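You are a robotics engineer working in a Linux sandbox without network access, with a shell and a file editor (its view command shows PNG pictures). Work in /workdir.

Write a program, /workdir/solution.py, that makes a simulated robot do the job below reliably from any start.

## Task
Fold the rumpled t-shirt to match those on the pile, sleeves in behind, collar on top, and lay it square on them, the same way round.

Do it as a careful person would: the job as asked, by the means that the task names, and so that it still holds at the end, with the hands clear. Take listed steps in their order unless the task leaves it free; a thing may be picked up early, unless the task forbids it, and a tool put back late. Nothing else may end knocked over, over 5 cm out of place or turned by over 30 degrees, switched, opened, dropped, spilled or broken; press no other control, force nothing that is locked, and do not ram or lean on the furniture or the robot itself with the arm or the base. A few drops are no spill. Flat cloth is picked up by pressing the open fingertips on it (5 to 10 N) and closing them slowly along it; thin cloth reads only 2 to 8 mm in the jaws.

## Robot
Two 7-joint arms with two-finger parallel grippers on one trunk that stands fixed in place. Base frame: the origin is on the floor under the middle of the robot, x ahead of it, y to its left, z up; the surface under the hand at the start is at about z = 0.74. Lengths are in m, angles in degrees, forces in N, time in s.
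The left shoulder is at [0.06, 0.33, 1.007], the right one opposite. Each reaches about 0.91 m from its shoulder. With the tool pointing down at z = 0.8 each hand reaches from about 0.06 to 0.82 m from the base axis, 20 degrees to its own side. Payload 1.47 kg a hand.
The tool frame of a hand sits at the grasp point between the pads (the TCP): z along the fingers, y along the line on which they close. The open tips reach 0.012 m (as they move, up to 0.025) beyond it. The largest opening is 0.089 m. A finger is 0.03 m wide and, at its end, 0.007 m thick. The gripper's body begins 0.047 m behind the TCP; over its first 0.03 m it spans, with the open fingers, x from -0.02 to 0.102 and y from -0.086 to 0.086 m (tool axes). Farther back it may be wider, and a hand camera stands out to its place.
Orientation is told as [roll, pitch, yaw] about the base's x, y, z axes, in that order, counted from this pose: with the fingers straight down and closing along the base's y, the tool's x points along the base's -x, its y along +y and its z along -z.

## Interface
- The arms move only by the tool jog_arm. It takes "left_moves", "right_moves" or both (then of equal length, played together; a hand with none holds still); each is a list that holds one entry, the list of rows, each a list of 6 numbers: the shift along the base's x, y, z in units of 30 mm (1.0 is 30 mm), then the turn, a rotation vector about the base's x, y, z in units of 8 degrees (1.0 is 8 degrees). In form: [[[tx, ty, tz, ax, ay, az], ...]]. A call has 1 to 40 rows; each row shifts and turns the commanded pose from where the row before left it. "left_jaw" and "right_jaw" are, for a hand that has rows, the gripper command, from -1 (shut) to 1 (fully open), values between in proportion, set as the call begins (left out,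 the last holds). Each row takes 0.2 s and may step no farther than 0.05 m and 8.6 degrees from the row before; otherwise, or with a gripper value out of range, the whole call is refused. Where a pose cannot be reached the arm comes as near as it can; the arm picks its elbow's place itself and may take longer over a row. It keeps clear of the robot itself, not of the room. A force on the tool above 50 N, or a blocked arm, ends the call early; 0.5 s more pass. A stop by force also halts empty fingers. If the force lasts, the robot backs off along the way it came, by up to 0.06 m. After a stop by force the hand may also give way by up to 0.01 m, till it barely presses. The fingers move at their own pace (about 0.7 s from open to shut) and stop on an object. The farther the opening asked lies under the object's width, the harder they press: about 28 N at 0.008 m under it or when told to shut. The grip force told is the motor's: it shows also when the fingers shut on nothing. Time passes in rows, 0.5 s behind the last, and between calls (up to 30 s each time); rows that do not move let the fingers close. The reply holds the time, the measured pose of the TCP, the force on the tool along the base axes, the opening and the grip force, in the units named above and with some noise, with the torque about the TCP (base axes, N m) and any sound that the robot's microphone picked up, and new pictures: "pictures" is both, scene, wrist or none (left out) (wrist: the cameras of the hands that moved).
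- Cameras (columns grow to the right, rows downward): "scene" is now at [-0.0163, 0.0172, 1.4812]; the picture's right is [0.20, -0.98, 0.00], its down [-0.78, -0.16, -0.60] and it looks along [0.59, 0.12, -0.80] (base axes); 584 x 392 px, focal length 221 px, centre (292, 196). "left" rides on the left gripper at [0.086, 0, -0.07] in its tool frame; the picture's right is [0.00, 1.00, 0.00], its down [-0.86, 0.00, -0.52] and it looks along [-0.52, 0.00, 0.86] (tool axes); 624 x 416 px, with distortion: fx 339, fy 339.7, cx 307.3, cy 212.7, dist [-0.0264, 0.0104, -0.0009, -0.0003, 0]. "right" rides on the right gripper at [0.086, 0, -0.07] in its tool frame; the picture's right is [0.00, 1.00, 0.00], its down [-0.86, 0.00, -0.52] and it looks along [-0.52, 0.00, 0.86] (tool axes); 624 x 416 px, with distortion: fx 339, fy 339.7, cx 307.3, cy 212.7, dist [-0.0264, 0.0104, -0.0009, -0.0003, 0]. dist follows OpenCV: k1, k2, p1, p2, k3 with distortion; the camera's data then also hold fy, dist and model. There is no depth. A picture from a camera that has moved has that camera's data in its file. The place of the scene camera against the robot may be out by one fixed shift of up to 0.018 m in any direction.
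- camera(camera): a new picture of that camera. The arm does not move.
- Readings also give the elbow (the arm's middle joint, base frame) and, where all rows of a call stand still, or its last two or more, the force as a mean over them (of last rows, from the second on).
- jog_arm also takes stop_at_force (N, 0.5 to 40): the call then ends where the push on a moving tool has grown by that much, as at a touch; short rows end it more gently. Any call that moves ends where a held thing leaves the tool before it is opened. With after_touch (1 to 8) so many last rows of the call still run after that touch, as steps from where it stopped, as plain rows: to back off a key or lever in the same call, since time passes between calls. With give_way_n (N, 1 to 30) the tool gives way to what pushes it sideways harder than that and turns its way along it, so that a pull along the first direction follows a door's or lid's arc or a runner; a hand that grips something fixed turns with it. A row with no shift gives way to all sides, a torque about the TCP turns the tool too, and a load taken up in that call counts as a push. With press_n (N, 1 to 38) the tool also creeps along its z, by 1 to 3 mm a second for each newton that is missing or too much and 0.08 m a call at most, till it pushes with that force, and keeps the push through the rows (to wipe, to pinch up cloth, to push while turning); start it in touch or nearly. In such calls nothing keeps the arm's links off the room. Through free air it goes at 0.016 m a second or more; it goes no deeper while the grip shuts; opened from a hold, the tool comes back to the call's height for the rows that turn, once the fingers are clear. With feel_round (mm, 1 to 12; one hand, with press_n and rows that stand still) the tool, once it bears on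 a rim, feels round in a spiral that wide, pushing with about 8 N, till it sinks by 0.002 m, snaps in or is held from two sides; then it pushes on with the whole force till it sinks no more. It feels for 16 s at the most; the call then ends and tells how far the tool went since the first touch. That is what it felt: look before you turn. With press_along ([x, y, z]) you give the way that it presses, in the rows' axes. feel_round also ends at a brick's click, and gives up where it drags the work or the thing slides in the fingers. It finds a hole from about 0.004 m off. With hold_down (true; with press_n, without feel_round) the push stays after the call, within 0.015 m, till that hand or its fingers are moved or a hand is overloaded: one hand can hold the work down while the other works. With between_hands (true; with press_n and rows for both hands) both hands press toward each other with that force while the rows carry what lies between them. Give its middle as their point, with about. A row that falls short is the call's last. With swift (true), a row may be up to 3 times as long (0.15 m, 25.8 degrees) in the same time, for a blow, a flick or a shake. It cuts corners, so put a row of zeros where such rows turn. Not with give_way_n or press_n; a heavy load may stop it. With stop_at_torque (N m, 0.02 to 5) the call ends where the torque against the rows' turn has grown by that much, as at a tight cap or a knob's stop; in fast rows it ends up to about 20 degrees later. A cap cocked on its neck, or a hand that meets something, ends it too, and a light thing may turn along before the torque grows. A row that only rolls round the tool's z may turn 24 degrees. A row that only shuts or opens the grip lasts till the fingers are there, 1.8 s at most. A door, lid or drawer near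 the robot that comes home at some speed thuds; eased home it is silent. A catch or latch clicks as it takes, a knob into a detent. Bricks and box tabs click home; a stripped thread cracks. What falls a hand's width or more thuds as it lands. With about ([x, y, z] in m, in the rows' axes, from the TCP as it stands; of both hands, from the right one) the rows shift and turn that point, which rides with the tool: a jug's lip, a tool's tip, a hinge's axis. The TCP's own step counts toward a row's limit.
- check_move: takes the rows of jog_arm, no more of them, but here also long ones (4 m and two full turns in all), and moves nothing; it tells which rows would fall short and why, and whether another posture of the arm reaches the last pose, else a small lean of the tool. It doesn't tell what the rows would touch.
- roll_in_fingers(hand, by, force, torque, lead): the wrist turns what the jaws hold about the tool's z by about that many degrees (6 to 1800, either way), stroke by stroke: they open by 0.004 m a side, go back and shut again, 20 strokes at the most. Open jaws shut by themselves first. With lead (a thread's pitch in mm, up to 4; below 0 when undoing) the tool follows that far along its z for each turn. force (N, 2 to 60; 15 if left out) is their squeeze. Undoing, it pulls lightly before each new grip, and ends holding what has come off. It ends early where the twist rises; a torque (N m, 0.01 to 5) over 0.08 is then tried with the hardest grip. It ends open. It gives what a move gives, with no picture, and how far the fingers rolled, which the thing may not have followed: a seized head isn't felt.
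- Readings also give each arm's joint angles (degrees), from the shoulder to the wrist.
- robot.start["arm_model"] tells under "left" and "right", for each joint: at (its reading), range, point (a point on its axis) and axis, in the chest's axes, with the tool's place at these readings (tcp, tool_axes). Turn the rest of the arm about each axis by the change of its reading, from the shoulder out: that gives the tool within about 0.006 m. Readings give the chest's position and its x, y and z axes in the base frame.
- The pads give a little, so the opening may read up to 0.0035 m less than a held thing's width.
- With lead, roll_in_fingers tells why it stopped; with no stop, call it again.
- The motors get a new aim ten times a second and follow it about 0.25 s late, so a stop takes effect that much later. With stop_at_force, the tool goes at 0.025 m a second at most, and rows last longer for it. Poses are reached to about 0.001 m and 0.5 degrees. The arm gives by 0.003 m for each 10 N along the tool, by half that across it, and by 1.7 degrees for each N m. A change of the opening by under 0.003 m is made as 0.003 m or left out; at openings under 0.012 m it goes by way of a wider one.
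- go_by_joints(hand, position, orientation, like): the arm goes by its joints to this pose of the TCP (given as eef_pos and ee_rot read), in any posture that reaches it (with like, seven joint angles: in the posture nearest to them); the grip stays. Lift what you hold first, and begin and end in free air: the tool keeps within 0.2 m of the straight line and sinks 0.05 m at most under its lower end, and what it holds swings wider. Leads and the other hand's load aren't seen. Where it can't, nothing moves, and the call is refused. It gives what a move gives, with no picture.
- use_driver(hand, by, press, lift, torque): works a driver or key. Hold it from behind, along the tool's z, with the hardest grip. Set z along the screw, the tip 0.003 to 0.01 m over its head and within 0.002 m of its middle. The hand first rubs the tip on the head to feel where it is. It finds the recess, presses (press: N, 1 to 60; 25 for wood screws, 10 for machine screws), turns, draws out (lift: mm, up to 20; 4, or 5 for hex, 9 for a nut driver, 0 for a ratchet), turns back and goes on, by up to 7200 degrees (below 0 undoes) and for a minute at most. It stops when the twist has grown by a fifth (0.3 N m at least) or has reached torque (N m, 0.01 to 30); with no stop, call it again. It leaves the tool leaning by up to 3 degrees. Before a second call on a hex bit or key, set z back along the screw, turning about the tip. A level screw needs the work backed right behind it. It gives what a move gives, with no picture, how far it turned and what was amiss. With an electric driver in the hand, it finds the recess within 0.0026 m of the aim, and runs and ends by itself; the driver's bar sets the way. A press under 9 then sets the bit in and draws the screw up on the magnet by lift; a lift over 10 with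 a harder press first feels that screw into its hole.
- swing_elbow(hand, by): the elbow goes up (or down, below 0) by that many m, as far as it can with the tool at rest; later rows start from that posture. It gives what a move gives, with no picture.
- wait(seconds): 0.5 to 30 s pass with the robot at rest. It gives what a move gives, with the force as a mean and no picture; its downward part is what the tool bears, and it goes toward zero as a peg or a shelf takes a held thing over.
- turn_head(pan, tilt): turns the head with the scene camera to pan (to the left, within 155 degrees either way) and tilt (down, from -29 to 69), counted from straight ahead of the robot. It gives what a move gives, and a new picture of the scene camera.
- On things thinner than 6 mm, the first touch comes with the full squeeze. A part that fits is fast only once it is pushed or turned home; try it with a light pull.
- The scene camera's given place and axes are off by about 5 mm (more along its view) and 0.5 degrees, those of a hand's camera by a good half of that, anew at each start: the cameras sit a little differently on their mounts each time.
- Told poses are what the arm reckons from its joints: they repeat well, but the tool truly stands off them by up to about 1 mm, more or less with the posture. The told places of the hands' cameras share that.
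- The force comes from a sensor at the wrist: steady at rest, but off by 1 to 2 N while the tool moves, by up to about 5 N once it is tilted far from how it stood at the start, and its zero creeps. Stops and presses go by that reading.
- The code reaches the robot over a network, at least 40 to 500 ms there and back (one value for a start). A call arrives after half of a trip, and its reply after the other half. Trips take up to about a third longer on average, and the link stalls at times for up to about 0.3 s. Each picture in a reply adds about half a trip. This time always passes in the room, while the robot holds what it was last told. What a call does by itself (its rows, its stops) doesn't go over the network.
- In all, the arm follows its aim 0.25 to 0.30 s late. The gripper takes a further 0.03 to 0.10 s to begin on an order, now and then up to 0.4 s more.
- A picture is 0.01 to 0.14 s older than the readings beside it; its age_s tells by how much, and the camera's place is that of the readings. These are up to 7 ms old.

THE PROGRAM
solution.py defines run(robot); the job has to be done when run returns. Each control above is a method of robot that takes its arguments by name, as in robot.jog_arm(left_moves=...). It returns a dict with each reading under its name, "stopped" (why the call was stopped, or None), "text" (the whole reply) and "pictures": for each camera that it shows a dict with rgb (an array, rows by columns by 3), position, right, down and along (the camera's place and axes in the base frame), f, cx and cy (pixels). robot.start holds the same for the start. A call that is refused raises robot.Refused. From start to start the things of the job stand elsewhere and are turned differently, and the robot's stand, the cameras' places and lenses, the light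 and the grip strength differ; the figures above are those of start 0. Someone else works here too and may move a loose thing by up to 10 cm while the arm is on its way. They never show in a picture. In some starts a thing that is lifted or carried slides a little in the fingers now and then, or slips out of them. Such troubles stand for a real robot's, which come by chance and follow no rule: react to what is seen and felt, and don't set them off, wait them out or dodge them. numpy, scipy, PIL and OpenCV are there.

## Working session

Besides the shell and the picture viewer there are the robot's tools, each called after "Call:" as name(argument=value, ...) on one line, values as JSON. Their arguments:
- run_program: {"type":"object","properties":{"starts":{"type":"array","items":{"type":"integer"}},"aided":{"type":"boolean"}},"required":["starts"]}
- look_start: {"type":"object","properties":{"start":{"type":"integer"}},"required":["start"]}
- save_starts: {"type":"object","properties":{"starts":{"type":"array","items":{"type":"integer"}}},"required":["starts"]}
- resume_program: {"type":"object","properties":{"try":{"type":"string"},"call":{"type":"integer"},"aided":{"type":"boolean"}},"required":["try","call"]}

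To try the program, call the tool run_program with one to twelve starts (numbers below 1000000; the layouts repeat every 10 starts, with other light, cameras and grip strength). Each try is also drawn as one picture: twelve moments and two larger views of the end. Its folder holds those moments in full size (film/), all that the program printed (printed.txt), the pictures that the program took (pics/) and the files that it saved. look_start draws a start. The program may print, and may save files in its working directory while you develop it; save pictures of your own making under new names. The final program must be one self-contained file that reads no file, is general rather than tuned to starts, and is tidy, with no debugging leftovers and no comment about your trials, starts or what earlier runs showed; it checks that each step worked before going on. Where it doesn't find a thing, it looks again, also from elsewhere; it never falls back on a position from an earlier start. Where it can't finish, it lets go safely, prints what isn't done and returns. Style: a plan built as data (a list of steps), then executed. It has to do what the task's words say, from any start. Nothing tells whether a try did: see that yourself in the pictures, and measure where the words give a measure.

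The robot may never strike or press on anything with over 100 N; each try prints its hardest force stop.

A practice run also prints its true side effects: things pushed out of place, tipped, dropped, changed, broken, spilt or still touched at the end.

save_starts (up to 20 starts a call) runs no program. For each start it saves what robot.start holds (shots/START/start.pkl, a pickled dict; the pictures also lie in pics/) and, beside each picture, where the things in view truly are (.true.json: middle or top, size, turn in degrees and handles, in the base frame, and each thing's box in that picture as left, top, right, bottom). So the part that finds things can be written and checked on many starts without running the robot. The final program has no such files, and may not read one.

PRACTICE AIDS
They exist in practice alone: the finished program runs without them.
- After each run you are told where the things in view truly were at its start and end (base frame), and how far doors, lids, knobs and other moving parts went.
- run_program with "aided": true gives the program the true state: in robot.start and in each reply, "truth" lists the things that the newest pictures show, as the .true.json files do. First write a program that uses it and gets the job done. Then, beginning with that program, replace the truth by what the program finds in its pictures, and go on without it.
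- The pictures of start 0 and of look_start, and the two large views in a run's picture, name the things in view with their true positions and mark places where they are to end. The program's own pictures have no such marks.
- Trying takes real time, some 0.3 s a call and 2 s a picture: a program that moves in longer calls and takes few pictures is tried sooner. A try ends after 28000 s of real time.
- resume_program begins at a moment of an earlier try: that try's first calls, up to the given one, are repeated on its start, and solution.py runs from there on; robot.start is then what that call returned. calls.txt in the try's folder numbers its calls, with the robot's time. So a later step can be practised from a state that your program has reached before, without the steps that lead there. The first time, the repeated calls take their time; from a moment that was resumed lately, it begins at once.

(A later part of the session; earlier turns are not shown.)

```bash
cd /workdir/dev && cat b2_see.py b3_fit.py
```

```text
# ---------------------------------------------------------------- seeing

def to_cell(xy):
    xy = np.asarray(xy, float)
    return np.stack([(MAP_Y - xy[..., 1]) / RES, (MAP_X - xy[..., 0]) / RES], -1)


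def to_place(cell):
    cell = np.asarray(cell, float)
    return np.stack([MAP_X - cell[..., 1] * RES, MAP_Y - cell[..., 0] * RES], -1)


GRID = to_place(np.dstack(np.meshgrid(np.arange(MAP_SHAPE[1]), np.arange(MAP_SHAPE[0]))))


def project(camera, points):
    d = points - camera["position"]
    depth = np.maximum(d @ camera["along"], 1e-3)
    x, y = np.clip(d @ camera["right"] / depth, -3, 3), np.clip(d @ camera["down"] / depth, -3, 3)
    k1, k2, p1, p2, k3 = camera.get("dist", np.zeros(5))
    r = x * x + y * y
    grow = 1 + r * (k1 + r * (k2 + r * k3))
    x, y = x * grow + 2 * p1 * x * y + p2 * (r + 2 * x * x), y * grow + p1 * (r + 2 * y * y) + 2 * p2 * x * y
    return (camera["f"] * x + camera["cx"]).astype(np.float32), (camera.get("fy", camera["f"]) * y + camera["cy"]).astype(np.float32)


def disc(radius):
    n = 2 * int(round(radius / RES)) + 1
    return cv2.getStructuringElement(cv2.MORPH_ELLIPSE, (n, n))


def grown(mask, by):
    return (cv2.dilate if by > 0 else cv2.erode)(mask.astype(np.uint8), disc(abs(by))) > 0


def blobs(mask, least):
    """The connected parts of a mask that have at least that area, largest first."""
    labels, count = ndimage.label(mask)
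    sizes = np.bincount(labels.ravel())[1:] * RES ** 2
    return [labels == i + 1 for i in np.argsort(-sizes) if sizes[i] >= least]


def area(mask):
    return mask.sum() * RES ** 2


def outline(mask):
    contours = cv2.findContours(mask.astype(np.uint8), cv2.RETR_EXTERNAL, cv2.CHAIN_APPROX_NONE)[0]
    return to_place(max(contours, key=len)[:, 0])


class View:
    """One picture, mapped on the level plane at height z and sorted into wood, cloth and print."""

    def __init__(self, camera, z=TABLE + 0.005):
        self.camera = camera
        picture = cv2.GaussianBlur(camera["rgb"], (0, 0), 0.7).astype(np.float32) + 1
        r, g, b = np.moveaxis(picture, 2, 0)
        hue = (g - b) / np.maximum(r - b, 1)
        warm = (r > 1.1 * g) & (g > 1.25 * b) & (g > 35)
        wooden = warm & (hue > np.percentile(hue[warm], 85) - 0.1) if warm.sum() > 500 else np.ones_like(warm)
        picture *= np.array([165, 125, 75], np.float32) / np.median(picture[wooden], 0)
        u, v = project(camera, np.dstack([GRID, np.full(MAP_SHAPE, z)]))
        self.rgb = cv2.remap(picture, u, v, cv2.INTER_LINEAR)
        r, g, b = np.moveaxis(self.rgb, 2, 0)
        self.seen = r > 0
        self.hue = (g - b) / np.maximum(r - b, 1)
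        vivid = (r - b > 0.3 * r) & (r > 45)
        self.wood = vivid & (self.hue >= 0.45) & (self.hue < 0.72)
        orange = vivid & (self.hue < 0.45) & (self.hue > 0.2)
        orange = grown(grown(orange, -0.004), 0.006) & orange
        blue = self.seen & (g - b < 0.22 * (r - b) + 2) & (r < 1.75 * g) & (r > 0.95 * g) & (g > 30) & (r > 1.1 * g)
        self.cloth = ndimage.binary_fill_holes(orange | (blue & grown(grown(orange, 0.016), -0.016))) & ~grown(grown(self.wood, -0.004), 0.004)
        inner, blueness = grown(self.cloth, -0.008), b / np.maximum(r, 1)
        self.print = inner & (blueness > np.median(blueness[inner]) + 0.1) & (self.hue < np.median(self.hue[inner]) - 0.03) if inner.any() else inner


class Bench:
    """The table's front edge, the wall, the pile and the free room beside it."""

    def __init__(self, views):
        wood = np.any([grown(grown(v.wood | v.cloth, -0.008), 0.008) for v in views], 0)
        top = blobs(wood, 0.2)
        cloths = blobs(views[0].cloth, 0.012)
        if not top or not cloths:
            raise Trouble("the table with the shirts is not in view")
        top = top[0]
        self.pile_mask = max(cloths, key=lambda m: area(m) / cv2.contourArea(cv2.convexHull(outline(m).astype(np.float32))) + 20 * area(m & views[0].print))
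        pile = GRID[self.pile_mask]
        self.pile_at = pile.mean(0)
        self.left = pile[:, 1].min()
        columns = top[:, (GRID[0, :, 1] < self.left) & (GRID[0, :, 1] > self.left - 0.6)]
        self.front = np.median([GRID[c, 0, 0].min() for c in columns.T if c.any()])
        rows = top[np.abs(GRID[:, 0, 0] - self.pile_at[0]) < 0.1]
        self.wall = np.median([GRID[0, r, 1].max() for r in rows if r.any()])
        strip = (GRID[..., 0] > self.front + 0.04) & (GRID[..., 0] < self.front + 0.45) & (GRID[..., 1] < self.left - 0.05)
        clutter = strip & np.all([~grown(v.wood | grown(v.cloth, 0.01), 0.002) for v in views], 0)
        self.right = max([GRID[m][:, 1].max() for m in blobs(clutter, 2e-4)], default=self.left - 0.75)
        self.middle = (self.left + self.right) / 2


# The flat shirt's half outline (across, up from the hem) and the names of its corners
HALF = {"hem": (0.172, 0), "armpit": (0.172, 0.275), "cuff": (0.215, 0.25), "tip": (0.266, 0.37), "shoulder": (0.16, 0.42), "neck": (0.057, 0.46)}
SHAPE = np.array([(v, u) for u, v in HALF.values()] + [(0.45, 0)] + [(v, -u) for u, v in reversed(HALF.values())])


def spaced(polygon, step):
    closed = np.r_[polygon, polygon[:1]]
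    along = np.r_[0, np.cumsum(np.linalg.norm(np.diff(closed, axis=0), axis=1))]
    at = np.arange(0, along[-1], step)
    return np.c_[np.interp(at, along, closed[:, 0]), np.interp(at, along, closed[:, 1])]


def turned(points, degrees):
    c, s = toward(degrees)
    return np.asarray(points) @ np.array([[c, s], [-s, c]])


def drawn(polygon):
    return cv2.fillPoly(np.zeros(MAP_SHAPE, np.uint8), [np.round(to_cell(polygon) * 8).astype(np.int32)], 1, shift=3) > 0


class Fit:
    """The flat shirt's outline, laid and gently bent onto a mask. Its own x runs from hem to neck."""

    KNOTS = np.array([(v, u) for v in np.linspace(0, 0.46, 5) for u in np.linspace(-0.26, 0.26, 5)])

    def __init__(self, mask, angle, left=1, right=-1):
        self.shape = np.clip(SHAPE, [0, right], [1, left])
        model, edge = spaced(self.shape, 0.012), spaced(outline(mask), 0.012)
        self.angle, self.origin = angle, edge.mean(0) - turned(model.mean(0), angle)
        self.bend = np.zeros((len(self.KNOTS), 2))
        for stiffness in (1e3,) * 8 + (30, 30, 10, 10, 3, 3, 1, 1, 1, 1):
            gaps = np.linalg.norm(self.place(model)[:, None] - edge, axis=2)
            own, seen = np.r_[model, model[gaps.argmin(0)]], np.r_[edge[gaps.argmin(1)], edge]
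            a, b = own - own.mean(0), seen - seen.mean(0)
            self.angle = heading([(a * b).sum(), (a[:, 0] * b[:, 1] - a[:, 1] * b[:, 0]).sum()])
            self.origin = seen.mean(0) - turned(own.mean(0), self.angle)
            basis = self.basis(own)
            self.bend = np.linalg.solve(basis.T @ basis + stiffness * np.eye(len(self.KNOTS)), basis.T @ (seen - self.rigid(own)))
        gaps = np.linalg.norm(self.place(model)[:, None] - edge, axis=2)
        self.miss = math.sqrt(np.mean(np.r_[gaps.min(0), gaps.min(1)] ** 2))
        self.warp = math.sqrt(np.mean((self.place(model) - self.rigid(model)) ** 2) * 2)
        flat = drawn(self.rigid(self.shape))
        self.overlap = (flat & mask).sum() / (flat | mask).sum()
        self.edge = outline(mask)

    @classmethod
    def best(cls, mask):
        return min((cls(mask, angle) for angle in range(0, 360, 30)), key=lambda f: f.miss + 0.3 * f.warp)

    def basis(self, own):
        return np.exp(-np.sum((np.asarray(own)[..., None, :] - self.KNOTS) ** 2, -1) / (2 * 0.11 ** 2))

    def rigid(self, own):
        return self.origin + turned(own, self.angle)

    def own(self, xy):
        return turned(xy - self.origin, -self.angle)

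    def place(self, own):
        return self.rigid(own) + self.basis(own) @ self.bend

    def corner(self, name, side):
        """Where the outline juts out at that corner of the shirt; side is +1 for the left as seen from the hem."""
        u, v = HALF[name]
        at = self.place([v, side * u])
        out = unit(at - self.place([v + (0.05 if name == "hem" else -0.02), side * (u - 0.05)]))
        near = self.edge[np.linalg.norm(self.edge - at, axis=1) < 0.05]
        return near[np.argmax(near @ out)] if len(near) else at


class Box:
    """The rectangle that a folded shirt fills. Its own x runs about along the given heading."""

    def __init__(self, mask, angle):
        self.edge = outline(mask)
        angles = angle + np.arange(-30, 30.1, 0.5)
        spans = np.array([np.percentile(turned(self.edge, -a), [8, 92], axis=0) for a in angles])
        best = np.argmin(np.prod(spans[:, 1] - spans[:, 0], axis=1))
        self.angle, self.size = angles[best], spans[best, 1] - spans[best, 0]
        self.middle = turned(spans[best].mean(0), self.angle)
        self.fill = area(mask) / self.size.prod()
        self.jut = np.max(np.abs(self.own(self.edge)) - self.size / 2)

    def own(self, xy):
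        return turned(xy - self.middle, -self.angle)

    def place(self, own):
        return self.middle + turned(own, self.angle)
```

```bash
cd /workdir/dev && cat b4_hands.py dbg.py
```

```text
# ---------------------------------------------------------------- moving

class Hands:
    """Both arms: planned routes, pinches and releases."""

    def __init__(self, robot):
        self.robot = robot
        self.now = robot.start
        self.arm = {h: Arm(h, robot.start) for h in HANDS}
        self.wall = 0.54
        self.yaw = {h: 180 for h in HANDS}

    def call(self, name, **arguments):
        try:
            reply = getattr(self.robot, name)(**arguments)
        except self.robot.Refused as refusal:
            raise Trouble(f"{name} was refused: {refusal}") from None
        self.now = {**self.now, **reply}
        return reply

    def pose(self, hand):
        turn = Rotation.from_euler("xyz", self.now[hand + "_ee_rot"], degrees=True)
        fingers = turn.apply([0, 0, -1.0])
        lean = unit(fingers[:2]) * math.degrees(math.acos(np.clip(-fingers[2], -1, 1)))
        yaw = (rotation(pose((0, 0), 0, 0, lean)).inv() * turn).as_rotvec(degrees=True)[2]
        place = self.now[hand + "_eef_pos"]
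        return pose(place, place[2], self.yaw[hand] + wrapped(yaw - self.yaw[hand]), lean)

    def joints(self, hand):
        return np.radians(self.now[hand + "_joint angles"])

    def holds(self, hand):
        return 0.0008 < self.now[hand + "_opening"] < 0.02

    def plan(self, routes):
        return plan(self.arm, routes, self.wall, {h: self.joints(h) for h in HANDS})

    def prepare(self, routes):
        """Brings the hands to the heads of their routes in the best postures; returns the routes turned to suit."""
        risk, choice = self.plan(routes)
        log("risk", round(risk, 2), {h: (t, np.degrees(q).round().tolist()) for h, (t, q) in choice.items()})
        if risk > 5:
            raise Trouble("the arms have no clear way for that")
        routes = {h: [p + TURN * choice[h][0] for p in r] for h, r in routes.items()}
        for h, (_, q) in choice.items():
            self.go_by_joints(h, routes[h][0], q)
        return routes

    def go_by_joints(self, hand, p, like):
        for _ in range(2):
            if np.abs(self.joints(hand) - like).max() > 0.25 or np.linalg.norm(self.pose(hand)[:3] - p[:3]) > 0.01:
                self.call("go_by_joints", hand=hand, position=p[:3].tolist(), like=np.degrees(like).tolist(),
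                          orientation=rotation(p).as_euler("xyz", degrees=True).tolist())
        self.yaw[hand] = p[3]

    def move(self, routes, jaws=None, speed=0.24, rest=0, pictures="none", **options):
        """Plays each hand's list of poses together; speed is in m/s."""
        if speed > 0.25:
            options["swift"] = True
        steps = subdivide({h: [self.pose(h), *r] for h, r in routes.items()}, speed * 0.2, 8.3 * np.clip(speed / 0.25, 1, 3))
        rows = {h: np.c_[np.diff(s[:, :3], axis=0) / 0.03, (rotation(s[1:]) * rotation(s[:-1]).inv()).as_rotvec(degrees=True) / 8].tolist()
                + [[0.0] * 6] * rest for h, s in steps.items()}
        total = len(next(iter(rows.values())))
        for first in range(0, total, 40):
            reply = self.call("jog_arm", **{h + "_moves": [r[first:first + 40]] for h, r in rows.items()},
                              **{h + "_jaw": jaw(w) for h, w in (jaws or {}).items()},
                              pictures=pictures if first + 40 >= total else "none", **options)
            if reply["stopped"]:
                break
        self.yaw.update({h: r[-1][3] for h, r in routes.items()})
        return reply

    def reach(self, routes, jaws=None, **options):
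        """A move that has to arrive."""
        reply = self.move(routes, jaws, **options)
        if reply["stopped"] or any(np.linalg.norm(self.pose(h)[:3] - r[-1][:3]) > 0.025 for h, r in routes.items()):
            raise Trouble(f"a move ended early ({reply['stopped'] or 'out of reach'})")
        return reply

    def carry(self, routes, **options):
        """A move through which the hands have to keep their hold."""
        reply = self.reach(routes, **options)
        if not all(self.holds(h) for h in routes):
            raise Trouble("the cloth is not in the fingers")
        return reply

    def stay(self, hands, rows, jaws=None, **options):
        return self.call("jog_arm", **{h + "_moves": [[[0.0] * 6] * rows] for h in hands},
                         **{h + "_jaw": jaw(w) for h, w in (jaws or {}).items()}, **options)

    def pinch(self, hands, force=6):
        """Presses the open fingertips on the cloth and closes them along it."""
        self.stay(hands, 3, press_n=force, press_along=[0, 0, -1])
        self.stay(hands, 3, {h: 0 for h in hands}, press_n=force, press_along=[0, 0, -1])
        if not all(self.holds(h) for h in hands):
            raise Trouble("a pinch caught no cloth")



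# ---- development only
import time, pickle, os
_LOG = open("log.txt", "w")
def log(*a):
    print(*a, file=_LOG, flush=True)
_call = Hands.call
_N = [0]
def _logged(self, name, **k):
    t = time.time(); o = _call(self, name, **k); _N[0] += 1; l = self.now
    log(_N[0], name, "t", l["time"], "real %.1f" % (time.time() - t), "stop", o.get("stopped"),
        *[f"|{h[0]} {l[h+'_eef_pos']} {l[h+'_ee_rot']} F{l[h+'_wrist_force']} o{l[h+'_opening']} g{l[h+'_gripper_force']} E{l[h+'_elbow']} J{l[h+'_joint angles']}" for h in HANDS])
    extra = [x for x in o["text"].split("\n") if ":" not in x[:28] and not x.startswith(("stopped", "left joints allow", "right joints allow"))]
    if extra: log("   text", extra)
    for t in o.get("truth", []) or []:
        if "own_corners" in t: log("   truth", {a: t[a] for a in t if a not in ("name", "box")})
        elif 'folded' in t['name'] and o.get('pictures'): log('   piletruth', {a: t[a] for a in t if a not in ('name', 'box')})
    for c, p in (o.get("pictures") or {}).items():
        cv2.imwrite(f"c{_N[0]:03d}_{c}.png", p["rgb"][:, :, ::-1])
        pickle.dump({a: b for a, b in p.items() if a != "rgb"}, open(f"c{_N[0]:03d}_{c}.pkl", "wb"))
    return o
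Hands.call = _logged
def true_shirt(hands):
    t = [t for t in hands.now.get("truth", []) or [] if "own_corners" in t]
    return t[0] if t else None
SIG = {34534837: 0, 41533838: 1, 36714396: 2, 42553994: 3, 40404372: 4, 38333853: 5, 49104623: 6, 37214599: 7, 42044628: 8, 50534125: 9, 41784452: 10, 41714580: 11, 39224499: 12, 36434781: 13, 37943668: 14, 38324075: 15, 45663870: 16, 36774629: 17, 49963896: 18, 37034082: 19}
def start_no(robot):
    return SIG.get(round(robot.start["left_eef_pos"][0]*1e4)*10000+round(robot.start["right_eef_pos"][0]*1e4), 0)
```

```bash
cd /workdir/dev && cat b5_job.py
```

```text
# ---------------------------------------------------------------- the job

def part(routes, first, last=None):
    return {h: r[first:last] for h, r in routes.items()}


class Job:
    def __init__(self, robot):
        self.hands = Hands(robot)
        self.arm = self.hands.arm
        self.near, self.middle = 0.33, 0.03
        self.held = None

    # ---- looking

    def views(self):
        poses = {h: pose((self.near + 0.01, self.middle + SIDE[h] * 0.17), 1.3, 180, (42, 0)) for h in HANDS}
        for h, p in poses.items():
            swings = np.array([0, -0.05, 0.05, -0.1, 0.1])
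            q = self.arm[h].postures(np.tile(p, (len(swings), 1)), swings)
            q = q[np.argmin(self.arm[h].risk(q, self.hands.wall - 0.03) + np.abs(swings))]
            self.hands.go_by_joints(h, p, q)
        pictures = self.hands.stay(HANDS, 1, {h: JAW_SPAN for h in HANDS}, pictures="wrist")["pictures"]
        return [View(pictures[h]) for h in HANDS]

    def survey(self):
        self.bench = b = Bench(self.views())
        self.hands.wall, self.near, self.middle = b.wall, max(b.front + 0.02, 0.33), b.middle
        self.edge = max(b.front + 0.005, 0.3)
        self.centre = float(np.clip(0, b.right + 0.3, b.left - 0.3))
        log("bench", np.round([b.front, b.wall, b.left, b.right], 3))
        self.hands.call("turn_head", pan=0, tilt=45)

    def look(self):
        self.seen = a, b = self.views()
        found = blobs((a.cloth | b.cloth) & ~a.wood & ~b.wood & ~grown(self.bench.pile_mask, 0.01), 0.01)
        if not found:
            raise Trouble("the shirt is not in view")
        self.mask = found[0]
        self.face_up = area(self.mask & grown(a.print, 0.004) & b.print) > 1e-3
        log("area", round(area(self.mask), 4), "print", round(area(self.mask & grown(a.print, 0.004) & b.print), 4))

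    def inset(self, xy, by=0.022):
        near = self.mask & (np.linalg.norm(GRID - xy, axis=2) < 0.05)
        return xy + unit(GRID[near].mean(0) - xy) * by

    def bulk(self, xy):
        return area(self.mask & (np.linalg.norm(GRID - xy, axis=2) < 0.08))

    # ---- handling

    def aloft(self, hand, p):
        """A pose above p in free air, on the hand's own side."""
        side = SIDE[hand]
        y = min(side * max(side * p[1], side * self.middle + 0.16), self.hands.wall - 0.2)
        return self.arm[hand].leaning((np.clip(p[0], 0.44, 0.66), y), TABLE + 0.27, p[3])

    def whole(self, routes):
        """Adds the ways in and out to routes that run from the pinch to the release."""
        return {h: [self.aloft(h, r[0]), r[0] + UP * 0.06, *r, r[-1] + UP * 0.06, self.aloft(h, r[-1])] for h, r in routes.items()}

    def take(self, routes, width):
        """Pinches the cloth at the heads of the routes; returns the rest of them."""
        routes = self.hands.prepare(self.whole(routes))
        self.hands.reach(part(routes, 0, 2), {h: width for h in routes}, speed=0.45)
        self.hands.reach({h: [r[2] + UP * 0.01] for h, r in routes.items()})
        self.hands.pinch(list(routes))
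        return part(routes, 3, -2)

    def let_go(self, routes, ways, width=0.04):
        """Opens the fingers at the ends of the routes and leaves, at first along the ways."""
        on = {h: np.r_[ways[h] if isinstance(ways, dict) else ways, 0, 0, 0, 0] for h in routes}
        self.hands.move({h: [r[-1], r[-1], r[-1] + on[h] + UP * 0.005, r[-1] + on[h] + UP * 0.06] for h, r in routes.items()}, {h: width for h in routes})
        self.hands.reach({h: [self.aloft(h, r[-1])] for h, r in routes.items()}, speed=0.45)

    def lay_routes(self, yaws, span, y, length, away=False):
        """From the hanging shirt to the end of laying it down, toward the robot or away from it."""
        at = lambda x, z, dy=0: {h: self.arm[h].leaning((x, y + dy + SIDE[h] * span / 2), z, yaws[h]) for h in HANDS}
        far, high = self.near + length + 0.06, TABLE + length + 0.04
        if away:
            stops = [at(0.5, high)] + [at(self.edge + dx, TABLE + z, *dy) for dx, z, *dy in LAYS[V["lay"]][1] + [(0.36, 0.09), (0.44, 0.045)]]
        else:
            while not all(self.arm[h].reaches(p) for h, p in at(far, high).items()):
                far -= 0.01
            stops = [at(0.5, high), at(far, high), at(far - 0.07, high - 0.09), at(self.near + 0.1, TABLE + 0.09), at(self.near + 0.02, TABLE + 0.045)]
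        return {h: [s[h] for s in stops] for h in HANDS}

    def spread_routes(self, left, right, span, y, length, width, away):
        line = heading(left - right)
        grips = {h: self.arm[h].pinch_pose(xy, line + 90, width) for h, xy in zip(HANDS, (left, right))}
        lay = self.lay_routes({h: p[3] + wrapped(90 - line) for h, p in grips.items()}, span, y, length, away)
        return {h: [p, self.arm[h].leaning(p[:2], TABLE + 0.14, p[3]), *lay[h]] for h, p in grips.items()}

    def spread(self, left, right, y, length=0.46, width=0.045, away=False):
        """Holds the shirt up by two points, draws them taut and lays it down."""
        span = np.linalg.norm(left - right)
        routes = self.take(self.spread_routes(left, right, span, y, length, width, away), width)
        self.hands.carry(part(routes, 0, 2), speed=0.4)
        self.hands.move({h: [self.arm[h].leaning((r[1][0], y + SIDE[h] * 0.33), r[1][2], r[1][3])] for h, r in routes.items()}, stop_at_force=3)
        span = np.linalg.norm(self.hands.pose("left")[:3] - self.hands.pose("right")[:3]) - 0.012
        log("span", span)
        routes = self.lay_routes({h: r[1][3] for h, r in routes.items()}, span, y, length, away)
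        if away:
            self.hands.carry(part(routes, 0, -1), speed=LAYS[V["lay"]][0])
            routes = part(routes, -1)
        self.hands.carry(routes)
        self.let_go(routes, (0.02 if away else -0.02, 0), 0.06)
        self.held = [r[-1][:2] for r in routes.values()]

    def open_out(self):
        edge = outline(self.mask)[::2]
        if self.held is None:
            gaps = np.linalg.norm(edge[:, None] - edge, axis=2)
            ends = edge[list(np.unravel_index(gaps.argmax(), gaps.shape))]
            self.known = None
        else:
            new = edge[edge[:, 0].argmax()]
            low = edge[edge[:, 0] < self.near + 0.09]
            old = [low[np.argmax(SIDE[h] * low[:, 1] - 0.5 * low[:, 0])] for h in HANDS]
            log("bulk", [self.bulk(p) for p in old])
            ends = [new, old[self.known] if self.known is not None else min(old, key=self.bulk)]
            self.known = int(ends[0][1] < ends[1][1])
        left, right = sorted((self.inset(p) for p in ends), key=lambda p: -p[1])
        y = self.middle + (0 if self.known is None else 0.05 * (2 * self.known - 1))
        self.spread(left, right, y, 0.42)

    def edge_grip(self, xy, out, inset):
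        """The point that far inside the outline, on the line through xy along `out`."""
        line = xy + np.outer(np.arange(-0.05, 0.05, 0.001), out)
        cells = np.round(to_cell(line)).astype(int)
        inside = line[self.mask[cells[:, 1], cells[:, 0]]]
        return (inside[-1] if len(inside) else xy) - out * inset

    def lay_out(self, fit, width, inset):
        side = 1 if self.face_up else -1
        a, b = (fit.corner("hem", s) for s in (side, -side))
        along = unit(a - b)
        out = turned(along, 90 * side)
        self.spread(self.edge_grip(a - along * 0.02, out, inset), self.edge_grip(b + along * 0.02, out, inset), self.centre, width=width, away=True)

    def tips(self, fit):
        """The outermost point of each sleeve."""
        own = fit.own(fit.edge)
        own = own[own[:, 0] > 0.27]
        return {side: own[np.argmax(side * own[:, 1] + 0.3 * own[:, 0])] for side in (1, -1)}

    def fold_over(self, grips, goals, width, rise=0.75, least=0.01):
        """Pinches the cloth with the grips (place, closing heading, least lean) and carries it in an arc to the goals."""
        routes = {}
        for h, (xy, closing, lean) in grips.items():
            arm, grip, way = self.arm[h], self.arm[h].pinch_pose(xy, closing, width, least=lean), goals[h] - xy
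            arc = [(0.08, 0.4), (0.28, 0.85), (0.5, 1), (0.72, 0.85), (0.92, 0.4), (1, 0)]
            routes[h] = [grip] + [arm.leaning(xy + way * f, TABLE + 0.04 + up * max(rise * np.linalg.norm(way) / 2 - 0.015, least), grip[3], lean) for f, up in arc]
            if lean:
                routes[h][-2:] = [arm.leaning(p[:2], p[2] + V["tipz"], p[3], a) for p, a in zip(routes[h][-2:], ((lean + V["tiplean"]) // 2, V["tiplean"]))]
        routes = self.take(routes, width)
        self.hands.carry(routes, speed=0.16)
        self.let_go(routes, unit(way) * 0.015)

    def fold_side(self, fit, side, crease, width, inset):
        own, other = HANDS[::-side]
        out, tip = toward(fit.angle + 90 * side), self.tips(fit)[side]
        slant = fit.angle + V["slant"] * side
        grips = {other: (self.edge_grip(fit.rigid(tip - [0.004, 0]), toward(slant), inset + 0.004), slant, V["lean"]),
                 own: (self.edge_grip(fit.corner("hem", side) + toward(fit.angle) * 0.022, out, inset), heading(out), 0)}
        log("fold_side", grips, crease)
        self.fold_over(grips, {h: fit.rigid(fit.own(g[0]) * [1, -1] + [0, 2 * crease]) for h, g in grips.items()}, width, least=0.01 if abs(tip[1]) > 0.235 else 0.05)

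    def tuck(self, fit, side, tip, width, inset):
        out = toward(fit.angle + 90 * side)
        hand = HANDS[int(out[1] < 0)]
        grip = self.edge_grip(fit.rigid(tip), out, inset)
        self.fold_over({hand: (grip, heading(out), 0)}, {hand: grip - out * (abs(tip[1]) + 0.01)}, width, rise=0.5)

    def fold_collar(self, box, width, inset):
        own, grips, goals = box.own(box.edge), {}, {}
        hem = own[own[:, 0] > box.size[0] / 2 - 0.08]
        across = np.percentile(hem[:, 1], [5, 95]).mean()
        for h in HANDS:
            corner = own[np.argmax(own @ [-0.6, SIDE[h]] - 10 * (own[:, 0] > 0))]
            grips[h] = box.place(corner + [0.008, -SIDE[h] * 0.014]), box.angle, 0
            goals[h] = box.place([box.size[0] / 2 - (corner[0] + box.size[0] / 2) - V["short"], corner[1] - SIDE[h] * 0.012])
        log("collar", grips, goals, across)
        self.fold_over(grips, goals, width + 0.01, V["rise"])

    def tow(self, box, pile, ray):
        arm, out = self.arm["left"], toward(box.angle + ray)
        edge = box.edge[np.argmax((box.edge - box.middle) @ out - 3 * np.abs((box.edge - box.middle) @ turned(out, 90)))]
        start = edge - out * (0.014 + 0.006 * (ray > 128))
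        grip, arm_length = arm.pinch_pose(start, box.angle + ray, 0.045), np.linalg.norm(start - box.middle)
        back = 0.009 / arm_length
        ways = out, toward(pile.angle + ray)
        ends = box.middle - ways[0] * back, pile.middle - ways[1] * back
        t, size = np.linspace(0, 1, 17)[:, None], np.linalg.norm(ends[1] - ends[0])
        curve = CubicHermiteSpline([0, 1], ends, np.array(ways) * size)
        route = [grip]
        for rear, way in zip(curve(t[:, 0]), curve(t[:, 0], 1)):
            xy = rear + unit(way) * (back + arm_length) + [0, -0.008]
            gap = np.max(np.abs(pile.own(xy)) - pile.size / 2)
            z = np.interp(gap, [0.02, 0.1], [V["high"], 0.05])
            lean = np.interp(self.hands.wall - xy[1], [0.09, 0.25], [22, 0])
            p = arm.leaning(xy, TABLE + z, grip[3] + wrapped(heading(way) - heading(out)))
            route.append(p + [0, 0, 0, 0, 0, lean])
        route[-1][2] = TABLE + 0.08
        log("tow", np.round(route, 3).tolist())
        routes = self.take({"left": route}, 0.045)
        self.hands.carry(part(routes, 0, 10), speed=0.12, pictures="scene")
        self.hands.carry(part(routes, 10), speed=0.1, pictures="scene")
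        self.let_go(routes, (0, 0), 0.035)

    def see_pile(self):
        at, arm = self.bench.pile_at, self.arm["left"]
        p = pose((max(at[0] - 0.1, 0.36), at[1] - 0.06), 1.12, 180, (30, 6))
        p = self.hands.prepare({"left": [p, p + UP * 0.01]})["left"][0]
        picture = self.hands.reach({"left": [p]}, {"left": JAW_SPAN}, rest=2, pictures="wrist")["pictures"]["left"]
        view = View(picture, TABLE + 0.03)
        mask = min(blobs(view.cloth, 0.02), key=lambda m: np.linalg.norm(GRID[m].mean(0) - at))
        box = Box(mask, 0)
        log("pile", box.middle, box.size, box.angle, box.jut, "print", GRID[mask & view.print].mean(0) if (mask & view.print).any() else None)
        return box


def fitlog(f):
    log("fit", f.origin.round(3), round(f.angle, 1), "miss %.4f warp %.4f overlap %.3f" % (f.miss, f.warp, f.overlap))
    return f


def boxlog(b):
    log("box", b.middle.round(3), b.size.round(3), b.angle, "fill %.2f jut %.3f" % (b.fill, b.jut))
    return b


V = {}
A = [(-0.06, 0.52), (0.01, 0.41)]
LAYS = [(0.24, A), (0.6, [(0.25, 0.52), (-0.08, 0.52), (0.02, 0.41)]), (0.1, A),
        (0.24, [(-0.04, 0.52), (0.02, 0.43), (0.03, 0.41, 0.06), (0.05, 0.385, -0.06), (0.08, 0.36, 0.04), (0.12, 0.32)]),
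        (0.24, [(-0.04, 0.52), (0.03, 0.42), (0.12, 0.3), (0.05, 0.38), (0.14, 0.28), (0.09, 0.34)]),
        (0.24, [(-0.03, 0.52), (0.0, 0.44), (0.04, 0.3), (0.14, 0.27)])]


def pinched(J, step, *args):
    """Tries the variant's pinch, then the wide one."""
    try:
        step(*args, *V["pinch"])
    except Trouble as t:
        log("RETRY", t)
        if "pinch" not in str(t):
            raise
        J.hands.move({h: [J.hands.pose(h)] * 2 + [J.hands.pose(h) + UP * 0.15] for h in HANDS}, {h: 0.05 for h in HANDS})
        J.hands.move({h: [J.aloft(h, J.hands.pose(h))] for h in HANDS})
        step(*args, 0.045, 0.016)


def attempt(robot):
    n = start_no(robot)
    k = {11: 10, 15: 11}.get(n, n)
    V.update(pinch=(0.03, 0.008), slant=50, lean=25, rise=[0.35, 0.5][k % 2], ray=139, high=[0.11, 0.13, 0.15][k // 2 % 3], short=0.015,
             tipz=[0, 0.02][k // 3 % 2], tiplean=25, lay=k % 6)
    log("variant", V)
    J = Job(robot)
    J.survey()
    pile = J.see_pile()
    lays = 0
    for _ in range(9):
        J.look()
        fit = fitlog(Fit.best(J.mask))
        if lays >= 3 and fit.overlap > 0.78 and abs(wrapped(fit.angle - 180)) < 20 and not J.face_up:
            break
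        if fit.overlap > 0.72:
            V["lay"] = (k + lays * (2 + k // 6 * 2)) % 6
            log("LAY", V["lay"])
            lays += 1
            pinched(J, J.lay_out, fit)
        else:
            J.open_out()
    else:
        return
    log("tips", J.tips(fit))
    W = 0.216
    for side, limits in ((-1, dict(right=-W / 2)), (1, dict(left=W / 2, right=-W / 2))):
        pinched(J, J.fold_side, fit, side, side * (W / 2 + 0.008))
        J.look()
        fit = fitlog(Fit(J.mask, fit.angle, **limits))
        own = fit.own(fit.edge)
        own = own[own[:, 0] > 0.2]
        tip = own[np.argmax(side * own[:, 1])]
        log("jut", tip)
        if side * tip[1] > W / 2 + 0.02:
            pinched(J, J.tuck, fit, side, tip)
            J.look()
            fit = fitlog(Fit(J.mask, fit.angle, **limits))
    box = boxlog(Box(J.mask, wrapped(fit.angle - 180)))
    pinched(J, J.fold_collar, box)
    J.look()
    box = boxlog(Box(J.mask, box.angle))
    J.tow(box, pile, V["ray"] or heading(pile.middle - box.middle))
    J.see_pile()


def run(robot):
    try:
        attempt(robot)
    except Exception:
        import traceback
        log("ERR", traceback.format_exc())
```

```bash
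cd /workdir && ls runs | tail -20 && ls runs/010_* -d && ls runs/010_start8* | head -50; cat dev/zoom.py dev/last.py dev/stages.py dev/calls.py dev/metrics.py dev/fake.py
```

```text
009_start2
009_start3
009_start4
009_start5
009_start6
009_start7
009_start8
009_start9
010_start0
010_start1
010_start11
010_start15
010_start2
010_start3
010_start4
010_start5
010_start6
010_start7
010_start8
010_start9
runs/010_start0
runs/010_start1
runs/010_start11
runs/010_start15
runs/010_start2
runs/010_start3
runs/010_start4
runs/010_start5
runs/010_start6
runs/010_start7
runs/010_start8
runs/010_start9
c003_left.pkl
c003_left.png
c003_right.pkl
c003_right.png
c004_scene.pkl
c004_scene.png
c006_left.pkl
c006_left.png
c010_left.pkl
c010_left.png
c010_right.pkl
c010_right.png
c025_left.pkl
c025_left.png
c025_right.pkl
c025_right.png
c040_left.pkl
c040_left.png
c040_right.pkl
c040_right.png
c056_left.pkl
c056_left.png
c056_right.pkl
c056_right.png
c071_left.pkl
c071_left.png
c071_right.pkl
c071_right.png
c086_left.pkl
c086_left.png
c086_right.pkl
c086_right.png
c098_left.pkl
c098_left.png
c098_right.pkl
c098_right.png
c111_left.pkl
c111_left.png
c111_right.pkl
c111_right.png
c123_left.pkl
c123_left.png
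c123_right.pkl
c123_right.png
c129_scene.pkl
c129_scene.png
c130_scene.pkl
c130_scene.png
c134_left.pkl
c134_left.png
"""zoom.py px cols half z  dir:index[,index] ... (index into left pictures; 'r' suffix for right cam)"""
import sys
from stages import *
px,cols,half,z=int(sys.argv[1]),int(sys.argv[2]),float(sys.argv[3]),float(sys.argv[4]); ims=[]
for a in sys.argv[5:]:
    d,idx=a.split(':'); d='../runs/'+d; T=truths(d)
    for i in idx.split(','):
        n,f=pics(d)[int(i.rstrip('r'))]
        if i.endswith('r'): f=f.replace('_left','_right')
        cam=ld(f); t=T.get(n); pile=cam['position'][2]<1.28 and cam['position'][1]>0.25
        if t: c=np.mean(t['corners'],0)[:2]
        else:
            v=View(cam); P=GRID[(max if pile else min)(blobs(v.cloth,0.01),key=lambda m:GRID[m][:,1].mean())]; c=(P.min(0)+P.max(0))/2
        g=np.linspace(-half,half,px); X,Y=np.meshgrid(c[0]-g,c[1]-g,indexing='ij')
        u,v=project(cam,np.dstack([X,Y,np.full(X.shape,z+0.04*pile)])); im=cv2.remap(cv2.GaussianBlur(cam['rgb'],(0,0),0.5),u,v,cv2.INTER_CUBIC)[:,:,::-1].astype(np.float32)
        m=np.median(im[px//3:2*px//3,px//3:2*px//3],(0,1)); im=np.clip((im/m)**1.8*[70,115,200],0,255).astype(np.uint8).copy()
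        cv2.putText(im,a.split(':')[0]+' c%d'%n,(3,14),0,0.5,(255,255,255),1); ims.append(im)
mont(ims,'/tmp/m.png',cols)
import sys
from stages import *
n=int(sys.argv[1]); px=int(sys.argv[2]); cols=int(sys.argv[3]); ims=[]
for d in sys.argv[4:]:
    T=truths(d); row=[tile(d,k,f,T,px) for k,f in pics(d)[-n:]]
    ims+=row+[np.zeros((8,8,3),np.uint8)]*(n-len(row))
mont(ims,'/tmp/m.png',cols)
import sys,glob,re,os
from core import *
from ld import ld
from mont import mont
from looks import truths
def pics(d):
    out=[]
    for f in sorted(glob.glob(d+'/c*_left.png')):
        n=int(re.search(r'c(\d+)_left',f).group(1)); out.append((n,f))
    return out
def tile(d,n,f,T,scale,half=0.31):
    c=ld(f); pile=c['position'][2]<1.28 and c['position'][1]>0.25
    v=View(c,0.785 if pile else 0.745); im=np.clip(v.rgb[:,:,::-1]*1.1,0,255).astype(np.uint8).copy()
    ms=blobs(v.cloth,0.01)
    if not ms: return np.zeros((8,8,3),np.uint8)
    m=(max if pile else min)(ms,key=lambda m:GRID[m][:,1].mean()); P=GRID[m]; ctr=(P.min(0)+P.max(0))/2
    t=T.get(n)
    if t:
        for k,p in enumerate(t['own_corners']+[t['neck']]):
            q=to_cell(p[:2]).astype(int); cv2.circle(im,tuple(map(int,q)),3,[(0,255,0),(0,255,0),(255,255,0),(255,255,0),(255,255,255)][k],-1 if k%2==0 else 1)
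    h=half if np.ptp(P,axis=0).max()>0.33 else half*0.6
    q=to_cell(ctr).astype(int); a=int(h/RES)
    im=cv2.copyMakeBorder(im,200,200,200,200,0)[q[1]-a+200:q[1]+a+200,q[0]-a+200:q[0]+a+200]
    im=cv2.resize(im,(scale,scale),interpolation=cv2.INTER_AREA if 2*a>scale else cv2.INTER_CUBIC)
    cv2.putText(im,d.split('start')[-1]+' c%d'%n,(3,14),0,0.5,(255,255,255),1)
    return im
if __name__=="__main__":
    cols=int(sys.argv[1]); scale=int(sys.argv[2]); sl=eval('slice(%s)'%sys.argv[3]); ims=[]
    for d in sys.argv[4:]:
        T=truths(d); row=[tile(d,n,f,T,scale) for n,f in pics(d)[sl]]
        per=len(range(100)[sl])
        if per>cols: per=-(-len(row)//cols)*cols
        ims+=row+[np.zeros((8,8,3),np.uint8)]*(per-len(row))
    mont(ims,'/tmp/m.png',cols)
import sys,re,ast
d,a,b=sys.argv[1],int(sys.argv[2]),int(sys.argv[3]); n=0
for l in open(d+'/log.txt'):
    l=l.rstrip()
    if l[:1].isdigit():
        n=int(l.split()[0])
        if a<=n<=b:
            h=l.split('|'); st=re.sub(r'real \S+ ','',h[0])[:90]
            print(st,*[re.sub(r' E\[.*','',x).replace(', ',' ') for x in h[1:]],sep='|')
    elif a<=n<=b:
        if l.startswith('   truth'):
            if len(sys.argv)>4: t=ast.literal_eval(l[9:]); print('     T',str(t['own_corners']+[t['neck']]).replace(', ',' '),t['top_z'])
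        else: print('    ',l[:200])
"""truth-based numbers at each look"""
import sys,ast,numpy as np
def events(d):
    last=None; piles=[]; out=[]
    for l in open(d+'/log.txt',errors='replace'):
        if l[:1].isdigit(): fresh=True
        if l.startswith('   truth'): last=ast.literal_eval(l[9:])
        elif l.startswith('   piletruth'):
            if fresh: piles=[]; fresh=False
            piles.append(ast.literal_eval(l[13:]))
        elif not l[:1].isdigit(): out.append((l.rstrip(),last,piles))
    return out
def tips(t):
    h1,h2,a,b=[np.array(p) for p in t['own_corners']]; n=np.array(t['neck']); m=(h1+h2)/2
    ax=(n-m)[:2]; ax/=np.linalg.norm(ax); ac=np.array([ax[1],-ax[0]])
    r=sorted([(-float((p[:2]-m[:2])@ac),p[2]) for p in (a,b)])
    return ' '.join('%+.3f/z%.0f'%(u,(z-.74)*1000) for u,z in r)
if __name__=='__main__':
  for d in sys.argv[1:]:
    s=d.split('start')[-1].ljust(3); tag=None
    for l,t,p in events(d):
        if l.startswith('LAY'): tag='lay'+l[4:]
        elif l.startswith('fold_side'): tag='side'
        elif l.startswith('collar'): tag='collar'
        elif l.startswith('area') and tag and t:
            s+=' | %s %s top%.0f'%(tag,tips(t) if tag!='collar' else '',(t['top_z']-.74)*1000); tag=None
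        elif 'Trouble:' in l or 'Error' in l or 'RETRY' in l: s+=' | '+l[-50:]
    print(s)
"""kinematic stand-in for the robot, to check planning offline"""
import pickle,sys,os,numpy as np
os.chdir('/tmp'); sys.path.insert(0,'/workdir')
import solution as S
from solution import *
S.log=lambda *a: print('    ',*a) if VERB[0] else None
VERB=[1]
LAY={0:(0.35,0.69,(0.555,0.507),-0.33),1:(0.40,0.79,(0.604,0.607),-0.23),2:(0.25,0.69,(0.454,0.507),-0.33),3:(0.25,0.59,(0.454,0.407),-0.43),5:(0.30,0.54,(0.504,0.357),-0.48),6:(0.35,0.79,(0.555,0.607),-0.23),7:(0.30,0.79,(0.504,0.607),-0.23),9:(0.20,0.54,(0.404,0.357),-0.48)}
class R:
    class Refused(Exception): pass
    def __init__(s): s.start=pickle.load(open('/workdir/shots/0/start.pkl','rb'))
class Stop(Exception): pass
def job(L):
    J=Job(R()); f,w,p,r=LAY[L]
    class B: front=f; wall=w; left=p[1]-0.11; right=r; pile_at=np.array(p); middle=(left+r)/2
    J.bench=b=B; J.hands.wall,J.near,J.middle=w,max(f+0.02,0.33),b.middle
    J.edge=max(f+0.005,0.3); J.centre=float(np.clip(0,b.right+0.3,b.left-0.3))
    for h in HANDS:
        P=pose((J.near+0.03,J.middle+SIDE[h]*0.17),1.3,180,(38,0)); J.hands.now[h+'_joint angles']=np.degrees(J.arm[h].postures(P[None],np.array([0.]))[0])
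    def prep(routes):
        risk,ch=J.hands.plan(routes); raise Stop('%.1f '%risk+' '.join('%s%d'%(h[0],routes[h][0][3]+t) for h,(t,q) in ch.items())+' lean %s'%[int(max(np.linalg.norm(p[4:]) for p in r)) for r in routes.values()])
    J.hands.prepare=prep
    return J
def T(name,f):
    try: f()
    except (Stop,Trouble) as e: print(name,e,end=' | ')
if __name__=='__main__':
    import time
    VERB[0]=0
    for L in (1,0,7,2,5,9):
        J=job(L); print('L',L); n,m,c=J.edge,J.middle,J.centre; A=np.array; t=time.time()
        S.V.update(rise=0.5,high=0.15,slant=50,lean=25,short=0.015,tipz=0,tiplean=25,lay=L%6)
        J.mask=drawn(turned(SHAPE,82)+[J.near+0.18,J.middle-0.15]); J.face_up=True
        T('hem',lambda:J.lay_out(Fit(J.mask,82),0.03,0.01))
        J.mask=mask=drawn(-SHAPE+[n+0.46,c]); f=Fit(mask,180); J.face_up=False
        T('rehem',lambda:J.lay_out(f,0.03,0.01))
        T('left',lambda:J.fold_side(f,-1,-0.113,0.03,0.01)); T('right',lambda:J.fold_side(f,1,0.113,0.03,0.01))
        J.mask=drawn(-np.clip(SHAPE,[0,-.105],[1,.105])+[n+0.46,c]); T('up',lambda:J.fold_collar(Box(J.mask,0),0.03,0.01))
        rect=A([[-.118,-.105],[.118,-.105],[.118,.105],[-.118,.105]]); bx=lambda p:Box(drawn(rect+p),0); pile=bx(J.bench.pile_at)
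        for ray in (139,): T('tow',lambda:J.tow(bx([n+0.34,c]),pile,ray))
        print(round(time.time()-t))
```

View /workdir/start0/pics/000_scene.png

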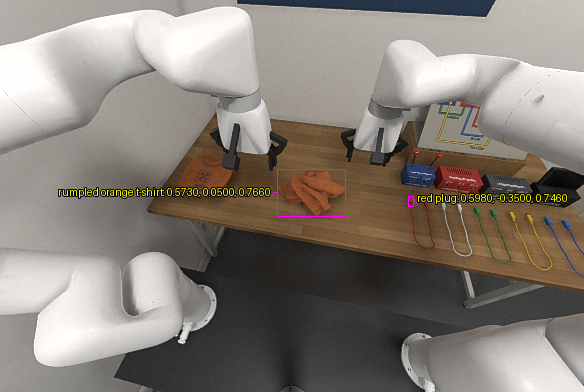

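```bash
cd /workdir && ls runs/010_start8 | grep -v '^c[0-9]' ; ls runs/010_start8/film; cd dev; python3 zoom.py 420 3 0.17 0.755 010_start8:0,-1,-2 009_start0:0,-1,-2
```

```text
calls.txt
film
film.png
log.txt
pics
printed.txt
solution.py
00_0s.png
01_18s.png
02_41s.png
03_68s.png
04_88s.png
05_120s.png
06_147s.png
07_177s.png
08_217s.png
09_269s.png
10_319s.png
11_344s.png
```

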